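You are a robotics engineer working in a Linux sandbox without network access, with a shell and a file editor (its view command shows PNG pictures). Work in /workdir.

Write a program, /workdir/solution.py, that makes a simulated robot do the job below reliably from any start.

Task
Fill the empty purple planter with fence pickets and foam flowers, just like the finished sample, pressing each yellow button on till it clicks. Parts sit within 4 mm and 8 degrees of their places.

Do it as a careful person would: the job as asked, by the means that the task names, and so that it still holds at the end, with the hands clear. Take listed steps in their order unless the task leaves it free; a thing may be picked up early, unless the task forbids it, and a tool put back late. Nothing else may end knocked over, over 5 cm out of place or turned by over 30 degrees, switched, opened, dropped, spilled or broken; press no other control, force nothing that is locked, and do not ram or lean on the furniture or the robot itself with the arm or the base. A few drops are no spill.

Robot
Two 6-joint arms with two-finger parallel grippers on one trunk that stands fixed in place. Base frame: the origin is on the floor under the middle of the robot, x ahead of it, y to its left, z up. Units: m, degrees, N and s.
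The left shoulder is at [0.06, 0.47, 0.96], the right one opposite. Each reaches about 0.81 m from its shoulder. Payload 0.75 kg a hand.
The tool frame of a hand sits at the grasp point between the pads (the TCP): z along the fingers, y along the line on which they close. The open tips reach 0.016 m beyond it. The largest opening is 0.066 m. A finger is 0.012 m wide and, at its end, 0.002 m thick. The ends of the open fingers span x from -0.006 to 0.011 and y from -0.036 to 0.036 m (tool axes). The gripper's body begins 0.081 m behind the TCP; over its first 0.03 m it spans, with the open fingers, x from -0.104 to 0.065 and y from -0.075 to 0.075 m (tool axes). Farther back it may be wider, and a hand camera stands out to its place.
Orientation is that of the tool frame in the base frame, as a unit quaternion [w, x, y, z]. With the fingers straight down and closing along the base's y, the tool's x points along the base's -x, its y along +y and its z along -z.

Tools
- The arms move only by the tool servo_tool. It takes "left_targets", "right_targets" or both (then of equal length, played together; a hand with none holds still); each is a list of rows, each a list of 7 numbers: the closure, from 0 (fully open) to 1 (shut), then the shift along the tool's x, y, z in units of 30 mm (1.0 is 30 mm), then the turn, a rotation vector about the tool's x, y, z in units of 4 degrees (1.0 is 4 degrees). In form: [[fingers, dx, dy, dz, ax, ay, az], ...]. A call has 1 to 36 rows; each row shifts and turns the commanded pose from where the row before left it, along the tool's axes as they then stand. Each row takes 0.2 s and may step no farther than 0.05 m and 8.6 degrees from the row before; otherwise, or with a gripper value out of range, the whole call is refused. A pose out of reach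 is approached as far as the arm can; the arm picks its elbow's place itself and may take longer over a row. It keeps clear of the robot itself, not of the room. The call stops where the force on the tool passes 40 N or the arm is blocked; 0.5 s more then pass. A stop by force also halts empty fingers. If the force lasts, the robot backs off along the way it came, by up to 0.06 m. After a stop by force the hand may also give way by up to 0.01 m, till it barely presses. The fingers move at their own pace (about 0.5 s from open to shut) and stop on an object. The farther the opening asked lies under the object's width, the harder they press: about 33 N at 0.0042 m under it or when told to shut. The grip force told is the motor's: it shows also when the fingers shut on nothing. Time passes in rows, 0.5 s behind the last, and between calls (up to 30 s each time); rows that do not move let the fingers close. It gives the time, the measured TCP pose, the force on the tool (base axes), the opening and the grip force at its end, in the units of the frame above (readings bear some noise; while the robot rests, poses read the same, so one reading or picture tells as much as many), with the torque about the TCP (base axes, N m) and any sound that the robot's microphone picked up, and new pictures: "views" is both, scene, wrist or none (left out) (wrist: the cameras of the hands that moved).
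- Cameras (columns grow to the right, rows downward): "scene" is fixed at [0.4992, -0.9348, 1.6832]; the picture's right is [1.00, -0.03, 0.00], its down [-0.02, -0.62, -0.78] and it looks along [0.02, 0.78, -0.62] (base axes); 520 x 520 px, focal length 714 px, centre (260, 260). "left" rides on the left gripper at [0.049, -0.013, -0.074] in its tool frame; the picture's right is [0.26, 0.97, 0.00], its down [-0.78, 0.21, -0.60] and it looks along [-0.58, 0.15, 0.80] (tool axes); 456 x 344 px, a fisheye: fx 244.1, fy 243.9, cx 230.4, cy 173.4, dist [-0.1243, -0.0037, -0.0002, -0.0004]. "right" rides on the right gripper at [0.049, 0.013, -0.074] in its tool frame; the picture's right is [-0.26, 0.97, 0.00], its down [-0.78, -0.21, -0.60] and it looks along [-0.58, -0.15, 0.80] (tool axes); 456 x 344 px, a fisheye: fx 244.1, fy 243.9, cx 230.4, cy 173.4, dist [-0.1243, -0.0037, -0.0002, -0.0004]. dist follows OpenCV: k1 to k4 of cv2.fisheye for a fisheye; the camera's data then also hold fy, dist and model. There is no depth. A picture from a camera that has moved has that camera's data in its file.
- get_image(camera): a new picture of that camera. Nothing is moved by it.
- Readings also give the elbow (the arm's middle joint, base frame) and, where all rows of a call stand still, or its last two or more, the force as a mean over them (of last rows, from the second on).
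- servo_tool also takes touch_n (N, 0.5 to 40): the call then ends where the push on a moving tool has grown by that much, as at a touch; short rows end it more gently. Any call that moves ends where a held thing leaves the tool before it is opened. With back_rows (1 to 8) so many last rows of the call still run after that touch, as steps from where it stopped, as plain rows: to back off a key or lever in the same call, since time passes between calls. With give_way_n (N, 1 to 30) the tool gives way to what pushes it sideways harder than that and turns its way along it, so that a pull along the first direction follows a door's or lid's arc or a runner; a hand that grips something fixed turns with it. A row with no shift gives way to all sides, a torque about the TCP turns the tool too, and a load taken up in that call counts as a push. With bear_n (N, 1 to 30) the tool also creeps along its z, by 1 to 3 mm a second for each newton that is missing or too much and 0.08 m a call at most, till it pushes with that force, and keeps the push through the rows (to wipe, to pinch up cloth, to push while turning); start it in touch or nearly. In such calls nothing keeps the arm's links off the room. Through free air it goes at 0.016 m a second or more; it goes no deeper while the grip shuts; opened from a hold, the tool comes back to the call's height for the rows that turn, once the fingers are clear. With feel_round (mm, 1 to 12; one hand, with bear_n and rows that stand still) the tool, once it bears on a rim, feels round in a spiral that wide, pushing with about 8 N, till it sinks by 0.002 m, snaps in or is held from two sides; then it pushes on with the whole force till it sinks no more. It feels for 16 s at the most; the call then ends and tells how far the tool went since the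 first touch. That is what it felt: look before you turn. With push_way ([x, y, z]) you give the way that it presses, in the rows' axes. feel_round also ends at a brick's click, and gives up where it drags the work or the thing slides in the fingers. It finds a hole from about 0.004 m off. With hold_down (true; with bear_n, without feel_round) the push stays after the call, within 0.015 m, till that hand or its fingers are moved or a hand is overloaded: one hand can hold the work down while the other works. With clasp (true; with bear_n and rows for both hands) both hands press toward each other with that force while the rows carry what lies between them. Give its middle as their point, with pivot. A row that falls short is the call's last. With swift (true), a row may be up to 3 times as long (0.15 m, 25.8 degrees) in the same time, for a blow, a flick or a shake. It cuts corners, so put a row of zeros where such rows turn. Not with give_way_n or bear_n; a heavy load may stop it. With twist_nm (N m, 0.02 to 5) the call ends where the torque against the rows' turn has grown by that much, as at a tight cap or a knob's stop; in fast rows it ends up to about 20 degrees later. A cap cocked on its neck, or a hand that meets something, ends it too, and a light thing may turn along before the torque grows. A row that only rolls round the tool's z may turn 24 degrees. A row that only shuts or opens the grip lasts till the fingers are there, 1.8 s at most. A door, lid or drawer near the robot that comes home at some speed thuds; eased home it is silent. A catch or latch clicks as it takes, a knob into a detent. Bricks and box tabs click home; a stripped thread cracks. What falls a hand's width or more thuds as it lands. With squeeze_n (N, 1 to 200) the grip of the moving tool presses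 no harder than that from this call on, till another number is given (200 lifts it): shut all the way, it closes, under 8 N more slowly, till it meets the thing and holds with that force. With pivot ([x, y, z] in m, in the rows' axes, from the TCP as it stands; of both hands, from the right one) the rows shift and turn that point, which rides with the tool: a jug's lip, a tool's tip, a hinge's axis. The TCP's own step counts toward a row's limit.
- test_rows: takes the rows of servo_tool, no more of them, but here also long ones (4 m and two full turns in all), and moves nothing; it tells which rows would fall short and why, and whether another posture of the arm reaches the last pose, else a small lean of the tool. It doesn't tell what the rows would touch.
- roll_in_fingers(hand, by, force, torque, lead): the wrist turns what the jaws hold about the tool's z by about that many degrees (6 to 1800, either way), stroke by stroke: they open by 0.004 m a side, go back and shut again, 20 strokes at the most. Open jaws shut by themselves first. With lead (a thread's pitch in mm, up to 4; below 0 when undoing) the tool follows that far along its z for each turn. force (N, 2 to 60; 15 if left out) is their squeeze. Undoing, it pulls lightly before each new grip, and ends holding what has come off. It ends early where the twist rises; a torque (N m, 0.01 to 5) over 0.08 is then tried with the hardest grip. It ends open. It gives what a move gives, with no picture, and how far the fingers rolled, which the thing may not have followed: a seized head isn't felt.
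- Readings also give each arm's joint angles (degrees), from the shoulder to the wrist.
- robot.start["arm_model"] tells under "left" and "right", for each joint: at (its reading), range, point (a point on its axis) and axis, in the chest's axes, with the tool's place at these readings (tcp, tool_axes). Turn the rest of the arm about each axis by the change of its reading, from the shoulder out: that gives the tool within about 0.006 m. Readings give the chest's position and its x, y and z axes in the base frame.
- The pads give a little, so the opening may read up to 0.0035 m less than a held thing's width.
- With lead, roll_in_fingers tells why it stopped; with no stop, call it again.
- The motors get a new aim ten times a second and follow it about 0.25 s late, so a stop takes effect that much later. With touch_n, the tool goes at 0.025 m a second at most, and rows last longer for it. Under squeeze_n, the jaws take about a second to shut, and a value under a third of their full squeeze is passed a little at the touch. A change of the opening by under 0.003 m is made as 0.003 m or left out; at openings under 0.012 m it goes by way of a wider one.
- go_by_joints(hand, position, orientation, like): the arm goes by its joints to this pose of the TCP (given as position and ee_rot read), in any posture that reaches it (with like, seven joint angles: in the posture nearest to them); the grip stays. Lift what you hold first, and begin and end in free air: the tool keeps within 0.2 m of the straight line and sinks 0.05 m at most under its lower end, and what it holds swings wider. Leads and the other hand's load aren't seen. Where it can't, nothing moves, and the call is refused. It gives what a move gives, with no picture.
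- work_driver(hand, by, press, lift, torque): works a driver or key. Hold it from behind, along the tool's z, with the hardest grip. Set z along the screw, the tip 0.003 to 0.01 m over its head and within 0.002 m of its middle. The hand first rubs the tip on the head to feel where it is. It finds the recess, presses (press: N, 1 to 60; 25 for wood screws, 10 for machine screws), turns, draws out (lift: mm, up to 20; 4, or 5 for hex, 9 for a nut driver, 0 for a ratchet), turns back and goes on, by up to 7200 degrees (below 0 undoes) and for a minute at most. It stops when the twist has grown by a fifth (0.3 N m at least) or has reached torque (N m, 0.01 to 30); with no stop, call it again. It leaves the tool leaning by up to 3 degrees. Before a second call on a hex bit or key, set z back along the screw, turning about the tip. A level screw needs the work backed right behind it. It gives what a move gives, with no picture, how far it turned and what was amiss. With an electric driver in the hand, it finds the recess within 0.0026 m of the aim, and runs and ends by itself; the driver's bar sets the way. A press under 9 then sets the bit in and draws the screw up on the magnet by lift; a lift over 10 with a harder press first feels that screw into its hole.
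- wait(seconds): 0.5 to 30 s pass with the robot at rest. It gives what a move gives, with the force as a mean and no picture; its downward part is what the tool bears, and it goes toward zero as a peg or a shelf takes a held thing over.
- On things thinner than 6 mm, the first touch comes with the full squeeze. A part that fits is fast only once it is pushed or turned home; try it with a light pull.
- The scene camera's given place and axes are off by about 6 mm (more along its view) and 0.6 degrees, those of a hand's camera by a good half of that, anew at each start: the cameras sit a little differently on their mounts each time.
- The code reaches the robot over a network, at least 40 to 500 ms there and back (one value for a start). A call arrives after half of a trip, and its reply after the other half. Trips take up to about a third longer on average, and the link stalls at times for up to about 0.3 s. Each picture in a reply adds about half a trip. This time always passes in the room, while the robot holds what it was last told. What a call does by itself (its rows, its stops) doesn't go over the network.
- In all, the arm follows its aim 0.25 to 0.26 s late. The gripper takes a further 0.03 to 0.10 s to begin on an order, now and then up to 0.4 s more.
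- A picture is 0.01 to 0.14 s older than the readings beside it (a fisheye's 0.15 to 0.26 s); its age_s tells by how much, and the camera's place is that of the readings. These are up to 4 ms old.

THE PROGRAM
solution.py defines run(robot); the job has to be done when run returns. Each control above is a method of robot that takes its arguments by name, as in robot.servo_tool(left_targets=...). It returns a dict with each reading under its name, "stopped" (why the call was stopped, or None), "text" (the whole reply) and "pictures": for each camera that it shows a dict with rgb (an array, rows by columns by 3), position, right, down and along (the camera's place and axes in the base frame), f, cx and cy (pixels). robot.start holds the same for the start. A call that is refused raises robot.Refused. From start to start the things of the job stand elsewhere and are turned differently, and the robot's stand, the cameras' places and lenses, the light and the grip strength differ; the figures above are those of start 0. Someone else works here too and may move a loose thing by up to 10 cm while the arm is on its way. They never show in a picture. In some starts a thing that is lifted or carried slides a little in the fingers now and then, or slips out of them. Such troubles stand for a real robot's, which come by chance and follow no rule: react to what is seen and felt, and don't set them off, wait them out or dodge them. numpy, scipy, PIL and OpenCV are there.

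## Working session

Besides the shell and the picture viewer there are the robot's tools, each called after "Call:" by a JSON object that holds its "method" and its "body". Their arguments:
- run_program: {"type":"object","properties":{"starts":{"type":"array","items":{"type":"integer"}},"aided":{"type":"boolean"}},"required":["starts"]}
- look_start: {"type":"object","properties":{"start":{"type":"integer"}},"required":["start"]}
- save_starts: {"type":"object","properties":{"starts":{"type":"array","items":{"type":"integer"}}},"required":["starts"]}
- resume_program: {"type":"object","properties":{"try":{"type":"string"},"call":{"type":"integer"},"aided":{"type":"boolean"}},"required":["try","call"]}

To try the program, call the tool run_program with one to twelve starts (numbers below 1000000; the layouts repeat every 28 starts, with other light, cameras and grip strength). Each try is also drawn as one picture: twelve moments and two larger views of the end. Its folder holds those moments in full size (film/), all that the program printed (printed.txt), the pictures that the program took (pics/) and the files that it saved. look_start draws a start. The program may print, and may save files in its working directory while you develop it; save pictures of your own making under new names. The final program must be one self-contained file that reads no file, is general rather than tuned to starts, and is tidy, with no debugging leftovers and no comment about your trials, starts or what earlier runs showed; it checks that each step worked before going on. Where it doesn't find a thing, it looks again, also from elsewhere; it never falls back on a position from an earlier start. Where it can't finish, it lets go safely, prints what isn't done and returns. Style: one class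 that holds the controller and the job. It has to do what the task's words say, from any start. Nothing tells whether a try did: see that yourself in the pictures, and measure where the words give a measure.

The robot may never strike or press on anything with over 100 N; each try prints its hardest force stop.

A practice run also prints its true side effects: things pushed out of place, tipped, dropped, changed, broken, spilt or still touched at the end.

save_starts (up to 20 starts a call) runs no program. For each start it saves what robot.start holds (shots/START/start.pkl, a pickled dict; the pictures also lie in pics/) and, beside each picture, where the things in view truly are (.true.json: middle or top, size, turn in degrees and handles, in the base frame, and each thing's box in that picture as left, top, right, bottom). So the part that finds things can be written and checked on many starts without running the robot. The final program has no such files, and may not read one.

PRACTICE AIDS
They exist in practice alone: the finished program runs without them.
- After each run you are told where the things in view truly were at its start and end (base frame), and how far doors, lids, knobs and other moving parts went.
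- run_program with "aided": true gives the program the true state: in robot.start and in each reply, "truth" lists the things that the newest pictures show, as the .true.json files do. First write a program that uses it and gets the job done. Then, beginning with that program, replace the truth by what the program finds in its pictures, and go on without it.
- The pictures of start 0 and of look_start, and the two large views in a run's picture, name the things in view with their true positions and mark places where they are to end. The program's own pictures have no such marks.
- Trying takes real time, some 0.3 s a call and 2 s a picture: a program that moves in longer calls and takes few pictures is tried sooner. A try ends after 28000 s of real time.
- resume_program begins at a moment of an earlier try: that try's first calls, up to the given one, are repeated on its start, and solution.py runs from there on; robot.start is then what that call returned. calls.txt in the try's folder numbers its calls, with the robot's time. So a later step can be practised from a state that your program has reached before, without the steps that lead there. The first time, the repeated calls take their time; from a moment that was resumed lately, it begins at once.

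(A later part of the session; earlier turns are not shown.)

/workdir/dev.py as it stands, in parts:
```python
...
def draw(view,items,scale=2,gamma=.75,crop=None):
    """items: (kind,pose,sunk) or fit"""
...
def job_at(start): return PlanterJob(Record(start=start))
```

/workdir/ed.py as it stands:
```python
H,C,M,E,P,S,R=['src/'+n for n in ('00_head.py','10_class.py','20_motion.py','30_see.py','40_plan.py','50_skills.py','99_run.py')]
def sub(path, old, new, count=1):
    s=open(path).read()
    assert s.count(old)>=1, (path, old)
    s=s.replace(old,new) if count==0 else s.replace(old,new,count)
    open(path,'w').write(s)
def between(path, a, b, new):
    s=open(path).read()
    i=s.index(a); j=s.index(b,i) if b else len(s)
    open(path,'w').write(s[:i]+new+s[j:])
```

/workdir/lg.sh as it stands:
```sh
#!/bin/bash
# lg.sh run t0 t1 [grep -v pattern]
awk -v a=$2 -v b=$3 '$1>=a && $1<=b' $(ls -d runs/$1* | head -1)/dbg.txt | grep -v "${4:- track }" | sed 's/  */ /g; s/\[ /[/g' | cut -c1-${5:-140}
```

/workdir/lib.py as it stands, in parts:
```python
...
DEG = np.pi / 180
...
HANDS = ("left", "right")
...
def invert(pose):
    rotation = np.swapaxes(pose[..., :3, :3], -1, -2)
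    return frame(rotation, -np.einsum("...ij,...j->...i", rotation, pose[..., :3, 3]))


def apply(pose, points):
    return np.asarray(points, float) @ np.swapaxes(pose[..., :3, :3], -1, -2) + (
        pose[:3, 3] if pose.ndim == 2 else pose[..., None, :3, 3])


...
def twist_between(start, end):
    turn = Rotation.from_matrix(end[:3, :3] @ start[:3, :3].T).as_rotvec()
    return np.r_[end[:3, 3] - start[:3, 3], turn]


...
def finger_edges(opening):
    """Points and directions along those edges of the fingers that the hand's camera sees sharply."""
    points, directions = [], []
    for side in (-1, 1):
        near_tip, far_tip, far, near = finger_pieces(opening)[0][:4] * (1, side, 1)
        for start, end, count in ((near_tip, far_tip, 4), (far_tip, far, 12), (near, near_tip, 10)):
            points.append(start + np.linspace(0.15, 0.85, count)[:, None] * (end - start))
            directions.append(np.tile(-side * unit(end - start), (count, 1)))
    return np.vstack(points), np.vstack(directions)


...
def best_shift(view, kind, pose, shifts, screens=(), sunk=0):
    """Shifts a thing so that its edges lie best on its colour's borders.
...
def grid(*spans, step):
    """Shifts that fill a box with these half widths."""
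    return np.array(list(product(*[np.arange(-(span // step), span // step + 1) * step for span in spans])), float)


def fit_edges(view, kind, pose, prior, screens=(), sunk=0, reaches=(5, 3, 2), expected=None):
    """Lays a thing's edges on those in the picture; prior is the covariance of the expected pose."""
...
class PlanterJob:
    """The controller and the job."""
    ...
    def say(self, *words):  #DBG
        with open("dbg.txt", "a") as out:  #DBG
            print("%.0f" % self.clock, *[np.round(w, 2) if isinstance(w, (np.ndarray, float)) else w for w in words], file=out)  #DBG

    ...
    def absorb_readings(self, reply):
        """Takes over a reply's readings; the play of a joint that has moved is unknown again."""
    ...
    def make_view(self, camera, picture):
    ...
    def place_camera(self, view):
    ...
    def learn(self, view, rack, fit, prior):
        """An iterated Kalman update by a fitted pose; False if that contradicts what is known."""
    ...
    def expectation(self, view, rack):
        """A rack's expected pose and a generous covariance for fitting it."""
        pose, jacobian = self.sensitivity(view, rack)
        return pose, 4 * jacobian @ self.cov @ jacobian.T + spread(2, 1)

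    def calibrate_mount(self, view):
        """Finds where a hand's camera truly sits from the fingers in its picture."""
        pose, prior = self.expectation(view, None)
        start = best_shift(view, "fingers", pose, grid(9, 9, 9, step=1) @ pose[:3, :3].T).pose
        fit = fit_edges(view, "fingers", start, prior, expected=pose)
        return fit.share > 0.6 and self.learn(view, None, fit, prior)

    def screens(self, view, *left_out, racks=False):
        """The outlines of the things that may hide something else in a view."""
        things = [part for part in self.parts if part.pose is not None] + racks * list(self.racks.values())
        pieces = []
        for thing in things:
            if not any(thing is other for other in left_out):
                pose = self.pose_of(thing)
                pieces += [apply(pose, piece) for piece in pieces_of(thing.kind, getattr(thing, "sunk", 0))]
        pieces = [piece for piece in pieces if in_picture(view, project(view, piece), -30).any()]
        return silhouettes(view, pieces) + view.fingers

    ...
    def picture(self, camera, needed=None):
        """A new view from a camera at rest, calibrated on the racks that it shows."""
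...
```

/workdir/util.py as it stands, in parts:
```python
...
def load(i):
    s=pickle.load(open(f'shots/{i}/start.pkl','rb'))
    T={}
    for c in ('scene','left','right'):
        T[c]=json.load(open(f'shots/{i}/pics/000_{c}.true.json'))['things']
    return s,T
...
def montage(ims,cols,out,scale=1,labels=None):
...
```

```bash
cd /workdir && cat > /tmp/q.py <<'E'
from dev import *
run='runs/033_start218'
start=pickle.load(open(run+'/start.pkl','rb'))
L=pickle.load(open(run+'/log.pkl','rb'))
ims=[]
def fitf(job,view):
    pose, prior = job.expectation(view, None)
    b = best_shift(view, "fingers", pose, grid(9, 9, 9, step=1) @ pose[:3, :3].T)
    fit = fit_edges(view, "fingers", b.pose, prior, expected=pose)
    print(view.camera,b.score,twist_between(np.eye(4),invert(pose)@b.pose)[:3],fit.share,fit.count,twist_between(np.eye(4),invert(pose)@fit.pose)*np.r_[1,1,1,[1/DEG]*3])
    return fit
job=job_at(start)
for h in HANDS:
    v=job.make_view(h,start['pictures'][h]); f=fitf(job,v); ims.append(draw(v,[f],2,gamma=.6,crop=(60,60,400,344)))
for n in (11,13,15,19):
    o=L[n]; job=job_at(start); job.absorb_readings(o)
    v=job.make_view('left',o['pictures']['left']); f=fitf(job,v); ims.append(draw(v,[f],2,gamma=.6,crop=(60,60,400,344)))
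util.montage(ims[:4],2,'v/a.png')
E
PYTHONPATH=.:$PYTHONPATH python3 /tmp/q.py
```

```text
left 0.6208528371957632 [ 2. -3. -8.] 0.6730769230769231 52 [ 2.83 -2.78 -9.25  0.88  0.18  1.72]
right 0.8617956454937274 [ 4.  1. -6.] 0.9038461538461539 52 [ 3.38  0.42 -4.57  0.13  0.31 -0.11]
left 0.5873999228844275 [ 3. -3. -8.] 0.7254901960784313 51 [ 2.85 -2.98 -8.77  0.86  0.32  1.31]
left 0.48070159325232875 [ 2. -3. -9.] 0.5576923076923077 52 [ 2.8  -2.87 -9.25  0.79  0.15  1.56]
left 0.45110482435960036 [ 4. -3. -5.] 0.5576923076923077 52 [ 3.03 -3.66 -4.88  0.59 -0.35 -0.16]
left 0.6090121269226074 [ 2. -3. -8.] 0.75 52 [ 2.85 -2.78 -9.42  0.78  0.47  1.75]
```

View /workdir/v/a.png

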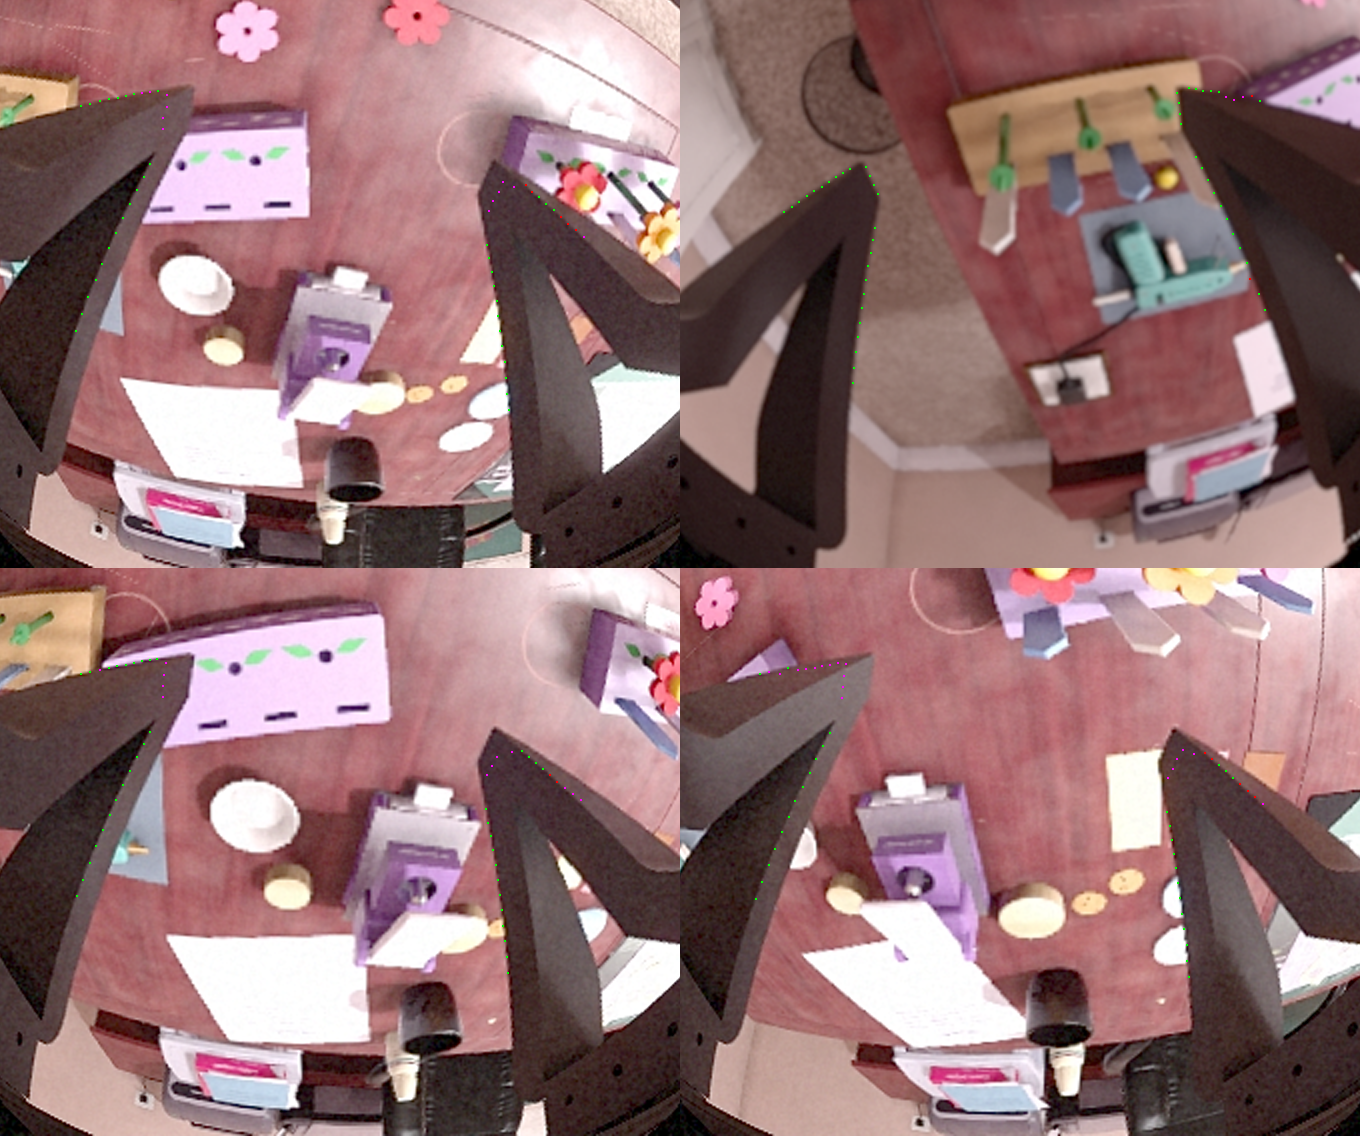

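```bash
cd /workdir && ls runs | tail -50 | tr '\n' ' '; ls shots | wc -l; cat > f1.py <<'E'
"""caches the survey views for the finger calibration"""
from dev import *
out={}
for run in sorted(glob.glob('runs/02[789]_*')+glob.glob('runs/03*_*')):
    s=int(run.split('start')[1])
    if not os.path.exists(run+'/log.pkl') or not os.path.exists(run+'/start.pkl'): continue
    try: L=pickle.load(open(run+'/log.pkl','rb')); start=pickle.load(open(run+'/start.pkl','rb'))
    except Exception as e: print(run,e); continue
    views=[{k:v for k,v in o.items() if k not in('fits','parts','racks','truth')} for o in L[:20] if 'view_pose' in o and o['camera']!='scene']
    for o in views: o['pictures']={o['camera']:o['pictures'][o['camera']]}
    start={k:v for k,v in start.items() if k!='truth'}; start['pictures']={h:start['pictures'][h] for h in HANDS}
    out[s]=(start,views,[o['state'] for o in L if 'state' in o][-1]); del L
pickle.dump(out,open('f1.pkl','wb')); print(sorted(out))
E
python3 f1.py
```

```text
025_start8 026_start0 026_start107 026_start14 026_start8 027_start14 027_start15 027_start6 027_start8 028_start14 028_start197 028_start198 028_start199 028_start201 028_start203 028_start205 028_start8 029_start206 029_start207 029_start209 029_start212 029_start213 029_start214 029_start215 029_start216 030_start206 030_start218 030_start220 030_start221 030_start222 030_start223 031_start224 031_start225 031_start226 031_start227 031_start228 032_start14 032_start229 032_start230 032_start231 032_start232 032_start233 032_start234 032_start235 033_start218 033_start232 033_start233 033_start236 033_start237 033_start238 48
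[6, 8, 14, 15, 197, 198, 199, 201, 203, 205, 206, 207, 209, 212, 213, 214, 215, 216, 218, 220, 221, 222, 223, 224, 225, 226, 227, 228, 229, 230, 231, 232, 233, 234, 235, 236, 237, 238]
```

```bash
cd /workdir && cat > f2.py <<'E'
from dev import *
D=pickle.load(open('f1.pkl','rb'))
def fitf(job,view,g):
    pose, prior = job.expectation(view, None)
    dim=Record(**{**vars(view),'rgb':view.rgb*np.float32(g),'maps':{}})
    b = best_shift(dim, "fingers", pose, grid(12, 12, 14, step=2) @ pose[:3, :3].T)
    b = best_shift(dim, "fingers", b.pose, grid(2, 2, 2, step=1) @ pose[:3, :3].T)
    fit = fit_edges(dim, "fingers", b.pose, prior, expected=pose)
    return fit.share, -apply(invert(pose)@fit.pose,[3.9,0,16])+[3.9,0,16]
res=[]
for s,(start,views,state) in D.items():
  for h in HANDS:
    job=job_at(start); v=job.make_view(h,start['pictures'][h])
    job.state=state.copy(); job.place_camera(v); ref=apply(invert(v.tool)@v.pose@invert(job.arms[h].mount),[3.9,0,16])-[3.9,0,16]
    rows=[]
    for o in [start]+[o for o in views if o['camera']==h][:3]:
        job=job_at(start); job.absorb_readings(o); v=job.make_view(h,o['pictures'][h])
        r=[fitf(job,v,g) for g in (1.4,1,.7,.5)]
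        rows.append(r)
    res.append((s,h,ref,rows))
pickle.dump(res,open('/tmp/f2.pkl','wb'))
sh=np.array([[[x[0] for x in r] for r in rows] for s,h,ref,rows in res])
er=np.array([[[x[1]-ref for x in r] for r in rows] for s,h,ref,rows in res])
print('share mean',sh.mean((0,1)),'p10',np.percentile(sh,10,axis=(0,1)))
ok=np.array([not(s==218 and h=='left') for s,h,_,_ in res])
for g in range(4): print(g,'mean',er[ok][:,:,g].mean((0,1)),'std',er[ok][:,:,g].std((0,1)),'max',abs(er[ok][:,:,g]).max((0,1)))
b=sh.argmax(2); e=np.take_along_axis(er,b[:,:,None,None],2)[:,:,0]
print('best',e[ok].mean((0,1)),e[ok].std((0,1)),abs(e[ok]).max((0,1)),np.percentile(sh.max(2),(0,2,10,50)))
for (s,h,ref,rows),ee,ss in zip(res,er,sh):
    if abs(ee[:,1]).max()>1.5 or ss[:,1].min()<.7: print(s,h,ref,'\n',np.c_[ss,ee[...,2]])
E
time python3 f2.py
```

```text
share mean [0.7  0.88 0.93 0.89] p10 [0.38 0.7  0.85 0.73]
0 mean [-0.17  0.09  3.58] std [3.43 2.88 7.89] max [10.11  8.32 21.78]
1 mean [ 0.25 -0.03  0.21] std [1.52 1.39 3.63] max [10.5   9.23 19.13]
2 mean [ 0.25 -0.11 -0.35] std [0.43 0.48 1.61] max [ 5.22  3.82 19.3 ]
3 mean [ 0.24 -0.22 -0.64] std [1.36 0.8  2.68] max [14.13  7.93 20.12]
best [ 0.2  -0.08 -0.21] [0.35 0.58 1.39] [2.   3.2  8.79] [0.71 0.8  0.9  0.96]
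14 left [-6.99 -1.33  0.33] 
 [[  0.71   0.98   0.92   0.88  -0.13  -0.12  -0.11  -0.07]
 [  0.4    0.83   0.96   0.8  -10.78   0.04  -0.1   -0.09]
 [  0.88   0.65   0.92   0.83  -0.01 -11.18  -0.01   0.02]
 [  0.42   0.71   0.96   0.96 -11.56   0.28  -0.09  -0.09]]
15 left [ 3.71  3.07 -0.1 ] 
 [[  0.9    0.98   0.98   0.96   7.54  -0.09  -0.09  -0.1 ]
 [  0.53   0.65   0.88   0.83  10.63  -0.07  -0.19  -0.14]
 [  0.58   0.88   0.87   0.98   4.72  -0.07  -0.08  -0.12]
 [  0.81   0.9    0.9    0.69  -0.15  -0.2   -0.19 -20.12]]
197 left [-3.68  4.96  2.29] 
 [[  0.38   0.96   0.96   0.92 -13.97  -0.13  -0.13  -0.14]
 [  0.38   0.49   0.79   0.73 -12.23  11.2    0.05  -0.05]
 [  0.38   0.96   1.     0.9   -7.    -0.19  -0.19  -0.19]
 [  0.54   0.87   0.98   0.9   11.55  -0.    -0.05   0.01]]
198 left [-2.12  2.44  4.27] 
 [[  0.38   1.     0.96   0.98 -14.59  -0.31  -0.3   -0.29]
 [  0.38   0.38   0.79   0.8  -11.67 -11.7   -0.05  -0.51]
 [  0.37   0.96   0.96   0.9  -13.18  -0.42  -0.42  -0.4 ]
 [  0.38   0.38   0.98   1.     5.46 -13.84  -0.38  -0.34]]
198 right [-3.6   1.9   3.29] 
 [[ 0.63  0.98  0.98  0.86  0.48 -0.01 -0.03 -0.03]
 [ 0.58  0.67  0.94  0.96 11.27 -0.18 -0.1  -0.1 ]
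 [ 0.56  0.98  0.96  1.    6.11  0.    0.03  0.02]
 [ 0.58  0.77  0.96  0.98 11.15  0.   -0.03 -0.03]]
203 left [-3.66  1.02 -2.62] 
 [[ 0.52  0.9   0.92  0.88 11.62 -0.22 -0.24 -0.22]
 [ 0.4   0.65  0.81  0.86 -9.32  9.52 -0.17 -0.12]
 [ 0.56  0.98  0.98  0.98 14.2  -0.14 -0.13 -0.13]
 [ 0.37  0.75  0.92  0.77 -8.3   0.19 -0.14 -0.18]]
205 left [1.34 1.21 0.61] 
 [[  0.6    0.87   0.96   0.96   4.53   1.2   -5.71  -5.75]
 [  0.37   0.38   0.83   0.94 -12.64   8.41  -5.38  -5.96]
 [  0.73   0.92   0.9    1.     4.25   1.05  -5.91  -5.91]
 [  0.38   0.77   1.     0.96   0.91   1.12  -5.78  -5.72]]
206 right [ 2.29  2.3  -3.88] 
 [[ 1.    1.    1.    1.    0.38  0.38  0.38  0.38]
 [ 0.67  1.    1.    0.96 15.62  0.34  0.34  0.34]
 [ 0.71  0.98  0.94  1.   11.72  0.31  0.31  0.34]
 [ 0.56  0.71  0.92  0.88 21.78 15.93  0.45  0.48]]
207 left [ 2.59 -1.1   0.91] 
 [[  0.63   0.94   0.98   0.98   9.37  -0.11  -0.13  -0.13]
 [  0.37   0.51   0.9    0.94 -10.13  10.29  -0.14  -0.34]
 [  0.65   0.94   0.98   1.    10.04  -0.23  -0.22  -0.22]
 [  0.63   0.81   0.9    0.94  10.81   6.73  -0.12  -0.2 ]]
209 left [ 1.65 -6.58 -2.53] 
 [[ 0.77  1.    1.    0.98  5.72 -0.09 -0.09 -0.08]
 [ 0.37  0.9   0.9   0.87 -6.17  5.6  -0.11 -0.05]
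 [ 0.83  0.94  1.    0.94  5.57  5.86 -0.12 -0.12]
 [ 0.54  0.83  1.    0.88  9.01  5.67 -0.21 -0.21]]
212 left [ 7.1  -4.51 -4.35] 
 [[ 0.85  0.96  0.98  0.92  5.92 -0.25 -0.25 -0.26]
 [ 0.63  0.92  0.88  0.73  9.42  5.66 -0.57 -0.5 ]
 [ 0.83  1.    1.    1.    5.81 -0.36 -0.35 -0.35]
 [ 0.85  0.85  0.88  0.84  6.    0.06 -0.19 -0.08]]
213 left [-2.72 -0.46 -1.12] 
 [[ 0.58  0.92  0.88  0.88 10.73  0.13  0.07  0.07]
 [ 0.4   0.75  0.92  0.82 -8.75  7.58  0.01  0.04]
 [ 0.62  0.88  1.    1.   10.23  0.06  0.02  0.02]
 [ 0.63  0.92  0.98  0.85 10.23 -0.06 -0.06  0.  ]]
213 right [ 0.63 -4.36  4.79] 
 [[  1.     1.     0.98   0.53   0.12   0.12   0.06 -10.27]
 [  0.73   0.77   0.92   0.95  -4.95  -5.16   0.1    0.14]
 [  0.98   0.94   0.98   0.98   0.09   0.08   0.08   0.07]
 [  0.71   0.63   0.92   0.69   0.19  -9.41   0.17  -9.54]]
216 left [-2.55 -1.14  0.25] 
 [[ 0.56  0.9   0.92  0.9  10.72 -0.24 -0.24 -0.19]
 [ 0.45  0.65  0.81  0.9  11.26  9.77 -0.2  -0.22]
 [ 0.6   0.96  0.96  0.96 10.37 -0.12 -0.12 -0.12]
 [ 0.52  0.65  0.9   0.77 10.4  10.33 -0.32 -0.21]]
218 left [-1.6   3.16  5.27] 
 [[  0.54   0.67   0.96   0.94   5.99   3.99  -6.96  -6.97]
 [  0.38   0.38   0.67   0.88 -18.07 -17.73   3.8   -7.14]
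 [  0.54   0.73   1.     1.     5.87   3.53  -6.93  -6.93]
 [  0.52   0.56   0.81   0.96   5.59   4.02  -6.91  -6.95]]
220 left [ 0.48 -2.5   0.1 ] 
 [[ 0.52  1.    0.94  0.92 12.3   0.06  0.08  0.07]
 [ 0.38  0.68  0.83  0.84 -9.33  9.77 -0.01 -0.27]
 [ 0.56  0.96  0.96  0.9  10.41 -0.13 -0.13 -0.11]
 [ 0.5   0.67  0.98  0.96 11.94  0.35 -0.06 -0.02]]
221 left [ 1.86  0.46 -1.24] 
 [[  0.62   0.9    1.     0.96  10.48   6.89  -0.33  -0.33]
 [  0.37   0.37   0.81   0.85 -11.32 -11.28  -0.63  -0.59]
 [  0.6    0.94   0.92   0.96  10.68  -0.6   -0.6   -0.61]
 [  0.58   0.88   0.83   0.82  10.61   6.45  -0.66  -0.94]]
222 left [-4.8   0.57  6.96] 
 [[  0.58   0.73   0.65   0.71  -2.44  -8.73 -19.3  -16.74]
 [  0.38   0.38   0.92   0.92 -19.18 -19.13  -8.79  -8.79]
 [  0.52   0.85   0.96   0.94   2.18  -1.63  -8.47  -8.49]
 [  0.25   0.73   0.85   0.9   -4.38   1.91  -8.77  -8.78]]
222 right [-1.54 -4.79  6.05] 
 [[  0.9    0.88   0.54   1.    -0.21  -0.24  -8.76  -0.46]
 [  1.     1.     1.     0.98  -0.08  -0.08  -0.08  -0.1 ]
 [  0.88   0.67   1.     0.49  -0.07  -9.37  -0.03 -10.31]
 [  0.96   1.     1.     0.94  -0.01  -0.04  -0.04  -0.07]]
223 left [ 4.84 -2.96 -0.45] 
 [[ 0.67  0.98  0.94  0.98  9.16 -0.29 -0.27 -0.28]
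 [ 0.41  0.69  0.84  0.71 12.82  9.17 -0.43 -0.38]
 [ 0.72  0.94  0.92  0.86  9.5  -0.4  -0.38 -0.38]
 [ 0.67  0.92  0.9   0.88  9.12  6.15 -0.34 -0.34]]
224 left [ 2.02 -1.48  3.3 ] 
 [[  0.67   0.98   0.98   0.96  10.01   0.21   0.21   0.2 ]
 [  0.37   0.38   0.9    0.88 -11.96 -15.55   0.08   0.03]
 [  0.73   0.94   0.94   0.83  10.1    0.03   0.04   0.14]
 [  0.63   0.92   0.96   1.     9.67   6.57   0.44   0.3 ]]
225 left [-5.25 -1.63  3.35] 
 [[  0.4    0.9    0.9    0.84   0.1   -0.41  -0.35  -0.37]
 [  0.4    0.46   0.71   0.71 -10.77  -8.69   0.    -0.47]
 [  0.4    0.75   0.92   0.87  -7.93  -0.4   -0.56  -0.62]
 [  0.37   0.85   0.94   0.88 -13.22  -0.14  -0.22  -0.17]]
226 left [-0.41 -1.38 -0.21] 
 [[ 0.98  1.    0.94  0.92 -0.24 -0.23 -0.19 -0.17]
 [ 0.5   0.79  0.9   0.93  9.16  0.01 -0.34 -0.24]
 [ 0.96  0.96  0.96  0.92 -0.18 -0.18 -0.18 -0.14]
 [ 0.54  0.8   1.    0.87 12.87  6.71  0.02  0.08]]
228 left [ 0.32 -2.08 -0.9 ] 
 [[ 0.71  0.9   0.88  0.96  6.25 -0.16 -0.11 -0.1 ]
 [ 0.38  0.71  0.9   0.9  -9.15 10.11 -0.18  0.06]
 [ 0.63  0.98  0.98  0.94  9.95 -0.29 -0.3  -0.31]
 [ 0.67  0.87  0.98  0.94 10.56  0.07 -0.04 -0.01]]
229 left [ 3.51 -3.17 -2.79] 
 [[ 0.9   0.94  1.    0.98  6.35 -0.11 -0.1  -0.1 ]
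 [ 0.48  0.62  0.81  0.77 11.6   9.49 -0.28 -0.18]
 [ 0.78  1.    1.    1.    9.51 -0.21 -0.21 -0.21]
 [ 0.65  0.92  0.98  0.98  6.    6.43 -0.14 -0.14]]
231 left [-3.63 -0.08 -0.96] 
 [[  0.56   0.94   0.88   0.83   7.74  -0.25  -0.25  -0.17]
 [  0.4    0.4    0.77   0.86  -9.55  -9.49   0.42  -0.37]
 [  0.38   1.     1.     1.   -10.93  -0.17  -0.17  -0.17]
 [  0.37   0.71   0.98   0.92  -8.9   -0.08  -0.21  -0.19]]
233 left [ 0.65  3.91 -1.36] 
 [[ 0.65  0.87  0.88  0.88 10.82  0.06  0.06  0.07]
 [ 0.37  0.51  0.94  0.89 -8.57  5.49 -0.12 -0.14]
 [ 0.75  0.92  0.96  0.94 11.04 -0.16 -0.27 -0.16]
 [ 0.5   0.73  0.98  1.   12.99  0.1   0.09  0.09]]
233 right [1.25 0.5  0.13] 
 [[ 1.    0.98  1.    0.96 -0.01 -0.   -0.   -0.05]
 [ 0.75  0.75  0.98  0.96 13.91 -0.01 -0.03 -0.06]
 [ 0.67  0.98  0.96  0.98 16.5   0.01  0.04  0.04]
 [ 0.6   0.69  0.9   0.96 10.71 15.19  0.01 -0.1 ]]
234 right [0.52 4.37 3.43] 
 [[ 0.71  1.    1.    0.96  0.3   0.06  0.06  0.12]
 [ 0.5   1.    1.    0.98  9.85 -0.06 -0.06 -0.06]
 [ 0.67  0.96  0.94  0.98 10.23 -0.16 -0.1  -0.09]
 [ 0.31  0.69  0.83  0.87 -1.92 -0.06 -0.01 -0.04]]
235 left [ 3.3   0.78 -2.68] 
 [[ 0.69  1.    0.94  1.   10.66 -0.01  0.02  0.02]
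 [ 0.35  0.4   0.79  0.73 -9.59 -7.45 -0.08 -0.18]
 [ 0.63  0.94  1.    1.   10.45  0.01  0.02  0.01]
 [ 0.52  0.63  1.    0.88 13.05 11.19 -0.06  0.26]]
235 right [-2.48  0.56 -0.7 ] 
 [[ 0.6   0.92  0.92  0.8   5.73 -0.06 -0.07 -0.07]
 [ 0.65  0.94  0.94  0.94 11.23 -0.04 -0.04 -0.08]
 [ 0.33  0.81  0.88  0.91  2.92  7.51 -0.24 -0.23]
 [ 0.56  0.71  0.88  0.9  19.59 -0.04  0.06  0.08]]
237 right [-3.43 -0.38  3.58] 
 [[  0.75   0.96   0.94   0.94  -0.19  -0.21  -0.21  -0.21]
 [  0.65   0.94   1.     1.    -8.26  -0.18  -0.17  -0.17]
 [  0.42   0.62   0.92   0.84 -14.72 -10.51  -0.28  -0.32]
 [  0.42   0.9    1.     0.94  -5.06  -0.21  -0.26  -0.26]]
real	0m41.337s
user	0m36.068s
sys	0m6.683s
```

```bash
cd /workdir && cp -r src src_033 && cat > /tmp/e.py <<'E'
from ed import *
between(C,'    def calibrate_mount(self, view):','    def screens(self',
'''    def calibrate_mount(self, view):
        """Finds where a hand's camera truly sits from the fingers in its picture.

        How dark they look varies, so they are fitted at several exposures, of which two have to agree."""
        pose, prior = self.expectation(view, None)
        fits = []
        for gain in np.float32([0.7, 0.5, 1]):
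            dimmed, start = Record(**{**vars(view), "rgb": gain * view.rgb, "maps": {}}), pose
            for shifts in (grid(12, 12, 14, step=2), grid(2, 2, 2, step=1)):
                start = best_shift(dimmed, "fingers", start, shifts @ pose[:3, :3].T).pose
            fits.append(fit_edges(dimmed, "fingers", start, prior, expected=pose))
        best, *others = sorted(fits, key=lambda fit: -fit.share)
        self.say("  fingers", view.camera, *["%.2f %s" % (f.share, np.round(apply(invert(pose), f.pose[:3, 3]), 1)) for f in fits])  #DBG
        if best.share > 0.8 and any(np.linalg.norm(fit.pose[:3, 3] - best.pose[:3, 3]) < 1.2 for fit in others):
            self.learn(view, None, best, prior)

''')
sub(H,'((near_tip, far_tip, 4), (far_tip','((near_tip, far_tip, 6), (far_tip')
E
PYTHONPATH=.:$PYTHONPATH python3 /tmp/e.py && cat > f3.py <<'E'
from dev import *
PlanterJob.say=lambda *a:None
D=pickle.load(open('f1.pkl','rb'))
def tip(job,v): 
    job.place_camera(v); return apply(invert(v.tool)@v.pose@invert(job.arms[v.camera].mount),[3.9,0,16])-[3.9,0,16]
n=acc=0;first=0;E=[]
for s,(start,views,state) in D.items():
  for h in HANDS:
    R=[]
    for o in [start]+[o for o in views if o['camera']==h][:4]:
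        job=job_at(start); job.absorb_readings(o); v=job.make_view(h,o['pictures'][h]); job.calibrate_mount(v)
        R.append(tip(job,v) if job.state.any() else np.full(3,np.nan))
    R=np.array(R); ok=~np.isnan(R[:,0]); n+=len(R); acc+=ok.sum(); first+=ok[0]
    e=R[ok]-np.median(R[ok],0); E+=list(e)
    if abs(e).max()>.8 or not ok[0] or ok.sum()<3: print(s,h,ok*1,np.median(R[ok],0),abs(e).max())
print(n,acc,first,np.std(E,0))
for s in list(range(28))+list(range(100,120)):
    start=pickle.load(open('shots/%d/start.pkl'%s,'rb'))
    for h in HANDS:
        job=job_at(start); v=job.make_view(h,start['pictures'][h]); job.calibrate_mount(v)
        if not job.state.any(): print('none',s,h)
        elif abs(tip(job,v)).max()>7: print(s,h,tip(job,v))
E
time python3 f3.py
```

```text
222 left [0 1 1 1 1] [-3.05 -1.87 -1.79] 0.16702053224278934
236 right [0 1 1 1] [-4.97  0.86  3.28] 0.101368240753818
342 332 74 [0.03 0.03 0.09]
0 right [-3.35  4.84  8.24]
none 9 right
19 left [-8.27  3.49  6.15]
none 20 right
22 right [ 8.68  3.03 -4.59]
27 right [ 5.3   2.07 -8.74]
113 left [ 3.82 -3.47 -7.97]
none 119 right
real	0m48.274s
user	0m41.550s
sys	0m6.715s
```

```bash
cd /workdir; ./lg.sh 033_start238 881 1010 "track" 170 | head -120
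```

```text
881 locate 712 button *1.00/39/0.0 1.00/39/0.0 [0.86 0.21 0.62 -1.21 -0.75 1.26]
881 PLAN bbu+55:L18/17=11 obl+0:L0/42=10 bbu+0:L36/17=14
886 locate 715 button *1.00/18/0.0 1.00/18/0.0 [3.4 1.24 0.23 0.01 -0.01 1.54]
890 locate 717 button *0.95/43/0.0 0.95/43/0.0 [-1.73 1.49 1.72 0.01 0.07 0.31]
893 locate 722 button *0.85/48/0.0 0.85/48/0.0 [-0.1 0.08 -0.06 0.01 -0.05 5.08]
894 at grasp 0.57
896 opening 16.0
897 locate 726 button held *0.87/31/0.0 0.87/31/0.0 0.87/31/0.0 [-0.07 -0.07 0. -0. 0. -0. ]
897 spin 6 0.35
902 locate 728 button held *0.61/33/0.0 0.73/30/0.0 0.77/30/0.0 [-0.04 -0.01 -0.04 -0. 0. 0. ]
902 spin 6 0.35
902 spin 6 0.35
905 locate 730 button held *0.79/33/0.0 0.90/31/0.0 0.90/31/0.0 [-0.12 -0.02 -0.12 -0. 0. 0. ]
905 locate 730 red blossom *0.93/71/0.0 0.78/73/0.0 [0.16 -0.1 -0.42 -0.74 0.58 -0.37]
905 pin 0.59 22 [0.1 0.85 0.02] [0.85 -0.29 -1.24]
908 locate 732 button held *0.70/33/0.0 0.87/30/0.0 0.83/30/0.0 [-0.06 -0.01 -0.06 -0. 0. 0. ]
909 locate 734 button held 0.45/33/0.0 *0.77/30/0.0 0.70/30/0.0 [0.21 -0.47 -0.18 -0. 0. 0. ]
909 attempt 0 0.66
910 probe [0.32 -0.87 3.08] off 0.48 step 2.0 force 0.4 [-15. 15.3 0.4]
910 probe [0.69 -1.15 3.37] off 0.71 step 0.0 force 0.4 [-10. 9.8 -0.6]
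911 probe [1.21 0.34 3.49] off 1.06 step 0.0 force 0.4 [-10.9 10.7 -1.6]
912 probe [0.17 -0.52 3.58] off 0.35 step 0.0 force 0.4 [-11.4 10.9 -0.9]
913 probe [0.63 -1.13 1.3 ] off 1.03 step 2.0 force 0.0 [-13.9 12.3 2.3]
914 probe [0.27 -0.93 2.77] off 0.57 step 0.0 force 0.0 [-12.1 11.2 -3.4]
914 probe [0.55 -0.37 3.05] off 0.11 step 0.0 force 0.0 [-8.7 7.7 -3. ]
915 probe [0.5 -0.35 1.19] off 0.37 step 2.0 force 0.1 [11.2 -9.7 3. ]
916 probe [1.64 0.09 1. ] off 1.50 step 2.0 force 1.8 [14.8 -12.9 5.4]
917 probe [-0.91 -1.83 0.83] off 2.00 step 2.0 force 3.6 [15.6 -12.9 5.9]
918 probe [0.12 0.23 0.87] off 0.35 step 2.0 force 5.5 [15.2 -14.9 5.5]
918 probe [0.04 0.78 -1.25] off 0.64 step 2.0 force 0.0 [11.6 -10.3 6.1]
919 probe [0.52 0.52 -3.23] off 1.01 step 2.0 force 0.0 [11.8 -10.5 8.4]
920 probe [0.19 -0.12 -3.84] off 1.01 step 2.0 force 1.3 [13.9 -11.5 9.5]
920 probe [-0.03 -0.61 -3.93] off 1.28 step 2.0 force 3.1 [14.5 -12.5 11.2]
921 probe [0.3 0.1 -4.31] off 1.07 step 3.7 force 6.3 [12.1 -12.1 13.9]
921 contact [0.51 -0.38 -4.48]
922 probe [1.55 -0.37 -4.9 ] off 2.50 step 2.0 force 1.3 [11.9 -10.8 14.6]
923 probe [0.2 0.7 -5.04] off 0.97 step 2.0 force 3.1 [14.3 -11. 12.6]
924 probe [0.93 -1.11 -5.6 ] off 2.58 step 3.7 force 6.1 [12.8 -9. 16.5]
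924 probe [0.2 -0.44 -5.86] off 1.68 step 3.7 force 9.3 [12.6 -10.5 17.3]
925 probe [0.31 0.72 -6.29] off 1.29 step 3.7 force 12.4 [11.1 -11.7 18. ]
926 probe [1.46 1.18 -7.2 ] off 2.58 step 3.7 force 15.0 [12.3 -10.3 21.5]
927 probe [1.49 1.58 -8.92] off 2.91 step 3.7 force 1.9 [12.3 -10.2 23.2]
927 probe [0.77 0.4 -11.39] off 2.89 step 3.7 force 1.2 [12. -8.1 24.3]
932 locate 761 button held 0.00/27/0.0 0.19/27/0.0 0.21/29/0.0 [0. 0. 0. 0. 0. 0.]
932 locate 761 red blossom *0.88/76/0.0 0.80/82/0.0 [-2.33 -0.25 -0.01 0.11 -2.16 4.54]
932 pin 0.48 23 [-0.48 -0.12 -0.01] [-2.76 -1.14 -1.26]
935 locate 763 button held 0.07/27/0.0 0.22/27/0.0 0.34/29/0.0 [0.05 0.01 0.05 0. -0. 0. ]
939 locate 768 button held 0.26/27/0.0 0.31/26/0.0 *0.37/30/0.0 [3.11 1.18 3.09 0. 0. 0. ]
939 attempt 1 0.84
940 probe [1.04 -1.29 6.04] off 0.52 step 2.0 force 0.6 [5.3 -5.8 3.9]
940 probe [0.16 0.32 2.53] off 0.69 step 2.0 force 0.0 [7.1 -7.4 3.4]
941 probe [0.35 -0.61 2.32] off 0.29 step 0.0 force 0.0 [3.4 -2.1 5. ]
942 probe [-0.08 -0.49 0.74] off 0.44 step 2.0 force 0.4 [6.1 -5.1 3.1]
943 probe [-0.75 0.92 -2.95] off 0.57 step 2.0 force 0.0 [8.9 -7.6 5.4]
944 probe [2.03 -0.42 -3.32] off 2.65 step 2.0 force 1.6 [8.4 -9.9 8.7]
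944 probe [0.42 -0.05 -3.17] off 1.02 step 3.7 force 5.2 [13.4 -12.5 9.3]
945 probe [0.44 -0.59 -3.25] off 1.38 step 3.7 force 8.6 [13.1 -12.1 11.6]
946 probe [0.18 -0.78 -3.31] off 1.40 step 3.7 force 12.1 [12.2 -11.6 13.4]
946 contact [3.21 0.45 -0.17]
946 probe [0.43 0.09 -2.81] off 0.90 step 2.0 force 2.4 [-15.1 11.9 2.7]
947 probe [1.76 -1.42 -3.02] off 2.83 step 3.7 force 5.7 [-13.2 12.1 5.4]
948 probe [1.27 0.05 -3.1 ] off 1.76 step 3.7 force 9.1 [13.7 -11.8 9.9]
949 probe [0.61 0.2 -3.1 ] off 1.09 step 3.7 force 12.6 [13.8 -12.3 10.9]
950 probe [0.28 0.1 -2.98] off 0.80 step 3.7 force 16.2 [13.5 -12.3 13. ]
950 probe [0.55 -0.1 -3.07] off 1.13 step 3.7 force 19.6 [11.7 -13.1 15.4]
951 probe [1.3 -0.49 -3.37] off 2.03 step 3.7 force 22.8 [12.5 -11.6 17.8]
952 probe [0.32 0.47 -3.2 ] off 0.80 step 3.7 force 26.5 [11.3 -11.4 18.7]
953 probe [0.48 -1.44 -3.3 ] off 2.11 step 3.7 force 29.9 [12.4 -10.8 22.9]
953 probe [-1.2 1.37 -7.99] off 0.21 step 3.7 force 0.0 [7.8 -7.5 19.9]
954 probe [1.03 1.7 -12.25] off 3.03 step 3.0 force 0.0 [6.4 -6.4 24.9]
959 locate 791 button held 0.00/26/0.0 0.00/26/0.0 0.17/29/0.0 [0. 0. 0. 0. 0. 0.]
959 locate 791 red blossom *0.72/69/0.0 0.71/68/0.0 [2.61 0.2 -0.93 3.85 -5.51 -0.7 ]
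959 pin 0.48 23 [0.82 0.87 0.06] [2.38 -0.19 -2.2 ]
962 locate 793 button held 0.00/26/0.0 0.00/26/0.0 0.32/28/0.0 [0. 0. 0. 0. 0. 0.]
964 locate 797 button held 0.00/26/0.0 0.00/26/0.0 0.25/28/0.0 [0. 0. 0. 0. 0. 0.]
964 attempt 2 0.63
965 probe [0.12 -0.2 1.79] off 0.15 step 2.0 force 0.0 [-10.3 10.7 1.9]
966 probe [-0.09 -0.48 -0.02] off 0.49 step 2.0 force 0.2 [-11.9 10.6 1.4]
967 probe [0.41 -0.85 -1.47] off 1.21 step 2.0 force 0.5 [-12.5 10.8 1.5]
968 probe [1.25 0.06 -2.83] off 1.69 step 2.0 force 0.6 [7.2 -8.3 3.3]
968 probe [0.07 0.36 -4.47] off 0.80 step 2.0 force 0.3 [7.7 -7.9 2.5]
968 contact [-1.25 0.16 -4.47]
969 probe [-0.16 -0.1 -6.47] off 1.33 step 2.0 force 0.0 [6.6 -8. 3.8]
970 probe [1.03 -0.89 -8.13] off 3.06 step 3.0 force 1.3 [9. -9.3 7. ]
971 probe [1.29 -0.68 -8.52] off 3.22 step 3.0 force 3.7 [12.5 -13.4 9.8]
972 probe [0.29 0.23 -8.63] off 1.93 step 3.7 force 7.1 [11.9 -12.9 9.6]
972 probe [0.78 0.29 -8.74] off 2.35 step 3.7 force 10.5 [11.1 -12.6 12.6]
973 probe [0.23 0.19 -8.75] off 1.93 step 3.7 force 14.0 [11.5 -11.8 15.3]
974 probe [0.64 -0.27 -9.01] off 2.58 step 3.7 force 17.3 [9.3 -9.6 18.5]
974 probe [0.34 0.13 -9.06] off 2.13 step 3.7 force 20.7 [9.2 -10.7 20.3]
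975 probe [0.57 0.19 -9.15] off 2.30 step 3.7 force 24.1 [9.8 -10.5 22.6]
976 probe [0.57 -0.11 -9.21] off 2.48 step 3.7 force 27.6 [10.8 -9.5 25.5]
977 probe [0.89 -0.57 -9.4 ] off 3.05 step 3.7 force 30.9 [10.6 -11.3 28.2]
978 probe [0.39 -0.42 -9.61] off 2.63 step 3.7 force 34.2 [11.8 -12.8 29.8]
982 locate 817 button held 0.00/26/0.0 0.00/26/0.0 0.21/28/0.0 [0. 0. 0. 0. 0. 0.]
982 locate 817 red blossom *0.75/73/0.0 0.74/73/0.0 [0.94 0.47 -0.24 0.69 -1.73 -0.5 ]
982 pin 0.7 23 [0.46 0.12 0.03] [-0.14 -0.47 -2.56]
986 locate 819 button held 0.00/26/0.0 0.00/26/0.0 0.29/28/0.0 [0. 0. 0. 0. 0. 0.]
988 locate 823 button held 0.00/26/0.0 0.00/26/0.0 0.00/26/0.0 [0. 0. 0. 0. 0. 0.]
988 attempt 3 0.84
989 probe [0.96 -0.51 4.15] off 0.36 step 2.0 force 2.0 [-13.7 13. 0. ]
990 probe [-0.33 0.12 0.57] off 0.45 step 2.0 force 0.0 [8.8 -6.2 2.9]
991 probe [0.16 0.31 -1.23] off 0.37 step 2.0 force 0.2 [4.7 -5.2 3.7]
991 probe [-0.12 0.84 -3.8 ] off 0.56 step 2.0 force 0.0 [5.6 -5.9 3.8]
992 probe [-0.09 0.58 -6.56] off 1.00 step 2.0 force 0.0 [4.2 -4.8 5.3]
992 contact [1.23 0.77 -6.56]
993 probe [1.22 -0.44 -8.16] off 2.95 step 3.0 force 1.3 [9.4 -9.3 7.3]
994 probe [1.82 -0.93 -8.33] off 3.74 step 3.0 force 4.0 [14.1 -12.5 9.4]
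994 probe [-1.14 -1.21 -8.3 ] off 2.42 step 3.7 force 7.5 [13.7 -12.6 6.9]
995 probe [-0.13 0.47 -8.56] off 1.45 step 3.7 force 10.8 [13.6 -12.3 10.8]
996 probe [1.26 0.18 -8.48] off 2.78 step 3.7 force 14.4 [11.1 -10.7 14.9]
997 probe [0.39 -0.04 -8.37] off 2.11 step 3.7 force 18.0 [11.7 -11.6 15.6]
998 probe [-0.12 -0.93 -8.88] off 2.55 step 3.7 force 21.0 [10.3 -10.8 17.6]
998 probe [0.93 -0.5 -8.7 ] off 2.87 step 3.7 force 24.7 [10.2 -10.6 19.5]
999 probe [0.59 0.47 -8.82] off 2.14 step 3.7 force 28.0 [10.9 -10.5 22.3]
1000 probe [1.93 -0.25 -9.13] off 3.68 step 3.7 force 31.2 [12.3 -10.8 25.2]
1001 probe [0.66 -0.42 -9.09] off 2.70 step 3.7 force 34.8 [11. -11.1 26.5]
1005 locate 842 button held 0.00/26/0.0 0.00/26/0.0 0.35/23/0.0 [0. 0. 0. 0. 0. 0.]
1005 locate 842 red blossom *0.87/76/0.0 0.77/79/0.0 [-2.14 -0.61 0.84 -4.01 5.23 -1.06]
1005 pin 0.67 24 [-0.85 0.68 -0.01] [-1.93 -0.12 -1.6 ]
```

```bash
cd /workdir && python3 show.py 033_start238 0 2000 i=726,730,732,734,761,763,768,791 c=4 o=2 s=2 crop=130,40,330,240; ./lg.sh 033_start238 1085 1230 "track|probe" 170 | head -60
```

```text
8
1085 probe [-1.78 0.69 -4.55] off 1.07 step 2.0 force 1.9 [14.7 -13.2 -0.8]
1085 probe [-0.91 -0.48 -5.67] off 1.30 step 3.7 force 4.4 [13.3 -13.3 8.4]
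1086 probe [0.3 -1.22 -5.72] off 2.34 step 3.7 force 7.8 [10.1 -12.6 11.7]
1087 probe [0.41 -0.81 -5.86] off 2.09 step 3.7 force 11.2 [10.7 -12.8 12.7]
1088 probe [0.2 -0.15 -5.86] off 1.47 step 3.7 force 14.7 [10.9 -11.7 14.3]
1088 probe [0.06 -0.07 -6.11] off 1.38 step 3.7 force 18.0 [9.3 -10.9 18.3]
1089 probe [0.57 -0.22 -6.01] off 1.83 step 3.7 force 21.6 [8.9 -9.7 19.9]
1090 probe [0.58 -0.18 -6.23] off 1.87 step 3.7 force 24.9 [7.9 -10.7 22.9]
1091 probe [0.71 0.04 -6.35] off 1.89 step 3.7 force 28.2 [8.5 -10.7 25.3]
1092 probe [1.47 -0.1 -6.44] off 2.64 step 3.7 force 31.7 [9.5 -10.6 28.6]
1092 probe [1.02 -0.21 -6.54] off 2.31 step 3.7 force 35.1 [9.8 -12.2 32. ]
1094 SETBACK the button doesn't go on
1094 spin 0 inf
1094 spin 0 inf
1094 spin 0 inf
1094 spin 0 inf
1094 spin 0 inf
1094 spin 0 inf
1094 spin 0 inf
1094 spin 0 inf
1094 spin 0 inf
1094 spin 0 inf
1101 LOST button
1108 track 945 left planter True 0.97 64 1.88 [1.09 0.48 0.78 0.07 -0.45 -0.14]
1108 track 945 left holder True 1.0 60 7.0 [-1.21 1.39 1.61 0.1 0.13 -0.55]
1111 track 947 left planter True 0.97 138 2.41 [-0.71 -0.29 0.82 0.16 -0.41 0.05]
1111 track 947 left holder True 0.99 105 2.04 [-0.59 0.38 0.93 -0.22 -0.06 -0.16]
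1114 track 949 left planter True 0.98 126 1.66 [-0.62 -0.41 0.95 0.01 -0.26 -0.13]
1114 track 949 left holder True 1.0 112 0.89 [-0.47 0.04 0.12 0.11 -0.29 -0.09]
1116 track 951 left planter True 0.97 63 1.28 [-0.82 -0.61 0.38 0.13 -0.34 0.01]
1116 track 951 left holder True 1.0 72 1.74 [-0.28 0.2 0.15 0.25 -0.51 0.17]
1116 track 951 left sample True 0.89 53 0.81 [-0.15 0.07 0.54 -0.04 0.04 0.13]
1120 track 953 left planter True 0.97 102 3.25 [-0.32 -1.14 0.08 0.19 -0.57 0.17]
1120 track 953 left holder True 1.0 70 2.01 [-0.67 0.04 -0.18 0.11 -0.3 -0.05]
1120 track 953 left sample None 1.0 10 [0. 0. 0. 0. 0. 0.]
1120 propped button [409.99 52.86 768. ] [409.77 52.94 768.21] [0.63 -0.77 0.01]
1120 propped button [382.99 -88.14 855. ] [381.8 -88.25 850.85] [0.69 0.72 -0.05]
1120 propped button [406.99 55.86 789. ] [409.29 53.81 767.23] [-0.71 0.7 0.02]
1120 table button 410.0 54.0 0.99396765
1120 table button 426.0 -126.0 0.5179906
1120 table button 578.0 338.0 0.4568503
1120 locate 953 button *0.67/15/0.0 0.67/15/0.0 [-3.06 -0.3 -0.06 0. 0. 3.21]
1120 locate 953 button *1.00/15/0.0 1.00/15/0.0 [2.49 -1.47 -0.01 0. 0. 1.93]
1120 locate 953 button *0.69/16/0.0 0.69/16/0.0 [-0.27 2.24 0.08 -0. 0.01 -1.95]
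1120 locate 953 button *0.93/15/0.0 0.93/15/0.0 [1.86 -0.76 -0. -0.01 0.01 0.39]
1120 locate 953 button *0.69/16/0.0 0.69/16/0.0 [-0.6 1.55 -0.08 0. -0.01 -6.07]
1120 search button [410.42 55.27 765.92] 37.9 2.64
1120 locate 953 button *0.71/7/0.0 0.00/0/0.0 [-3.41 1.15 -0.02 0. 0. -0.92]
1120 locate 953 button *0.83/6/0.0 0.00/0/0.0 [-5. -1.05 -0.02 0.02 -0. 0.49]
1120 locate 953 button 0.00/0/0.0 0.00/0/0.0 [0. 0. 0. 0. 0. 0.]
1120 locate 953 button 0.00/0/0.0 0.00/0/0.0 [0. 0. 0. 0. 0. 0.]
1120 locate 953 button *1.00/6/0.0 0.00/0/0.0 [-4.04 0.74 -0.08 -0.01 0.01 0.76]
1120 search button [426. -126. 766.] 0 182.32
1120 locate 953 button 0.00/23/0.0 0.13/23/0.0 [0. 0. 0. 0. 0. 0.]
1120 locate 953 button 0.00/0/0.0 0.00/0/0.0 [0. 0. 0. 0. 0. 0.]
1120 locate 953 button 0.00/19/0.0 0.00/19/0.0 [0. 0. 0. 0. 0. -0.]
1120 locate 953 button 0.00/15/0.0 0.00/15/0.0 [0. 0. 0. 0. 0. -0.]
1120 locate 953 button 0.00/14/0.0 0.00/14/0.0 [0. 0. 0. 0. 0. 0.]
1120 search button [507.45 122.55 844. ] 0 115.63
1120 locate 953 button *1.00/14/1.0 1.00/14/1.0 [-0.25 0.12 -0.8 -0.96 -0.68 0.58]
```

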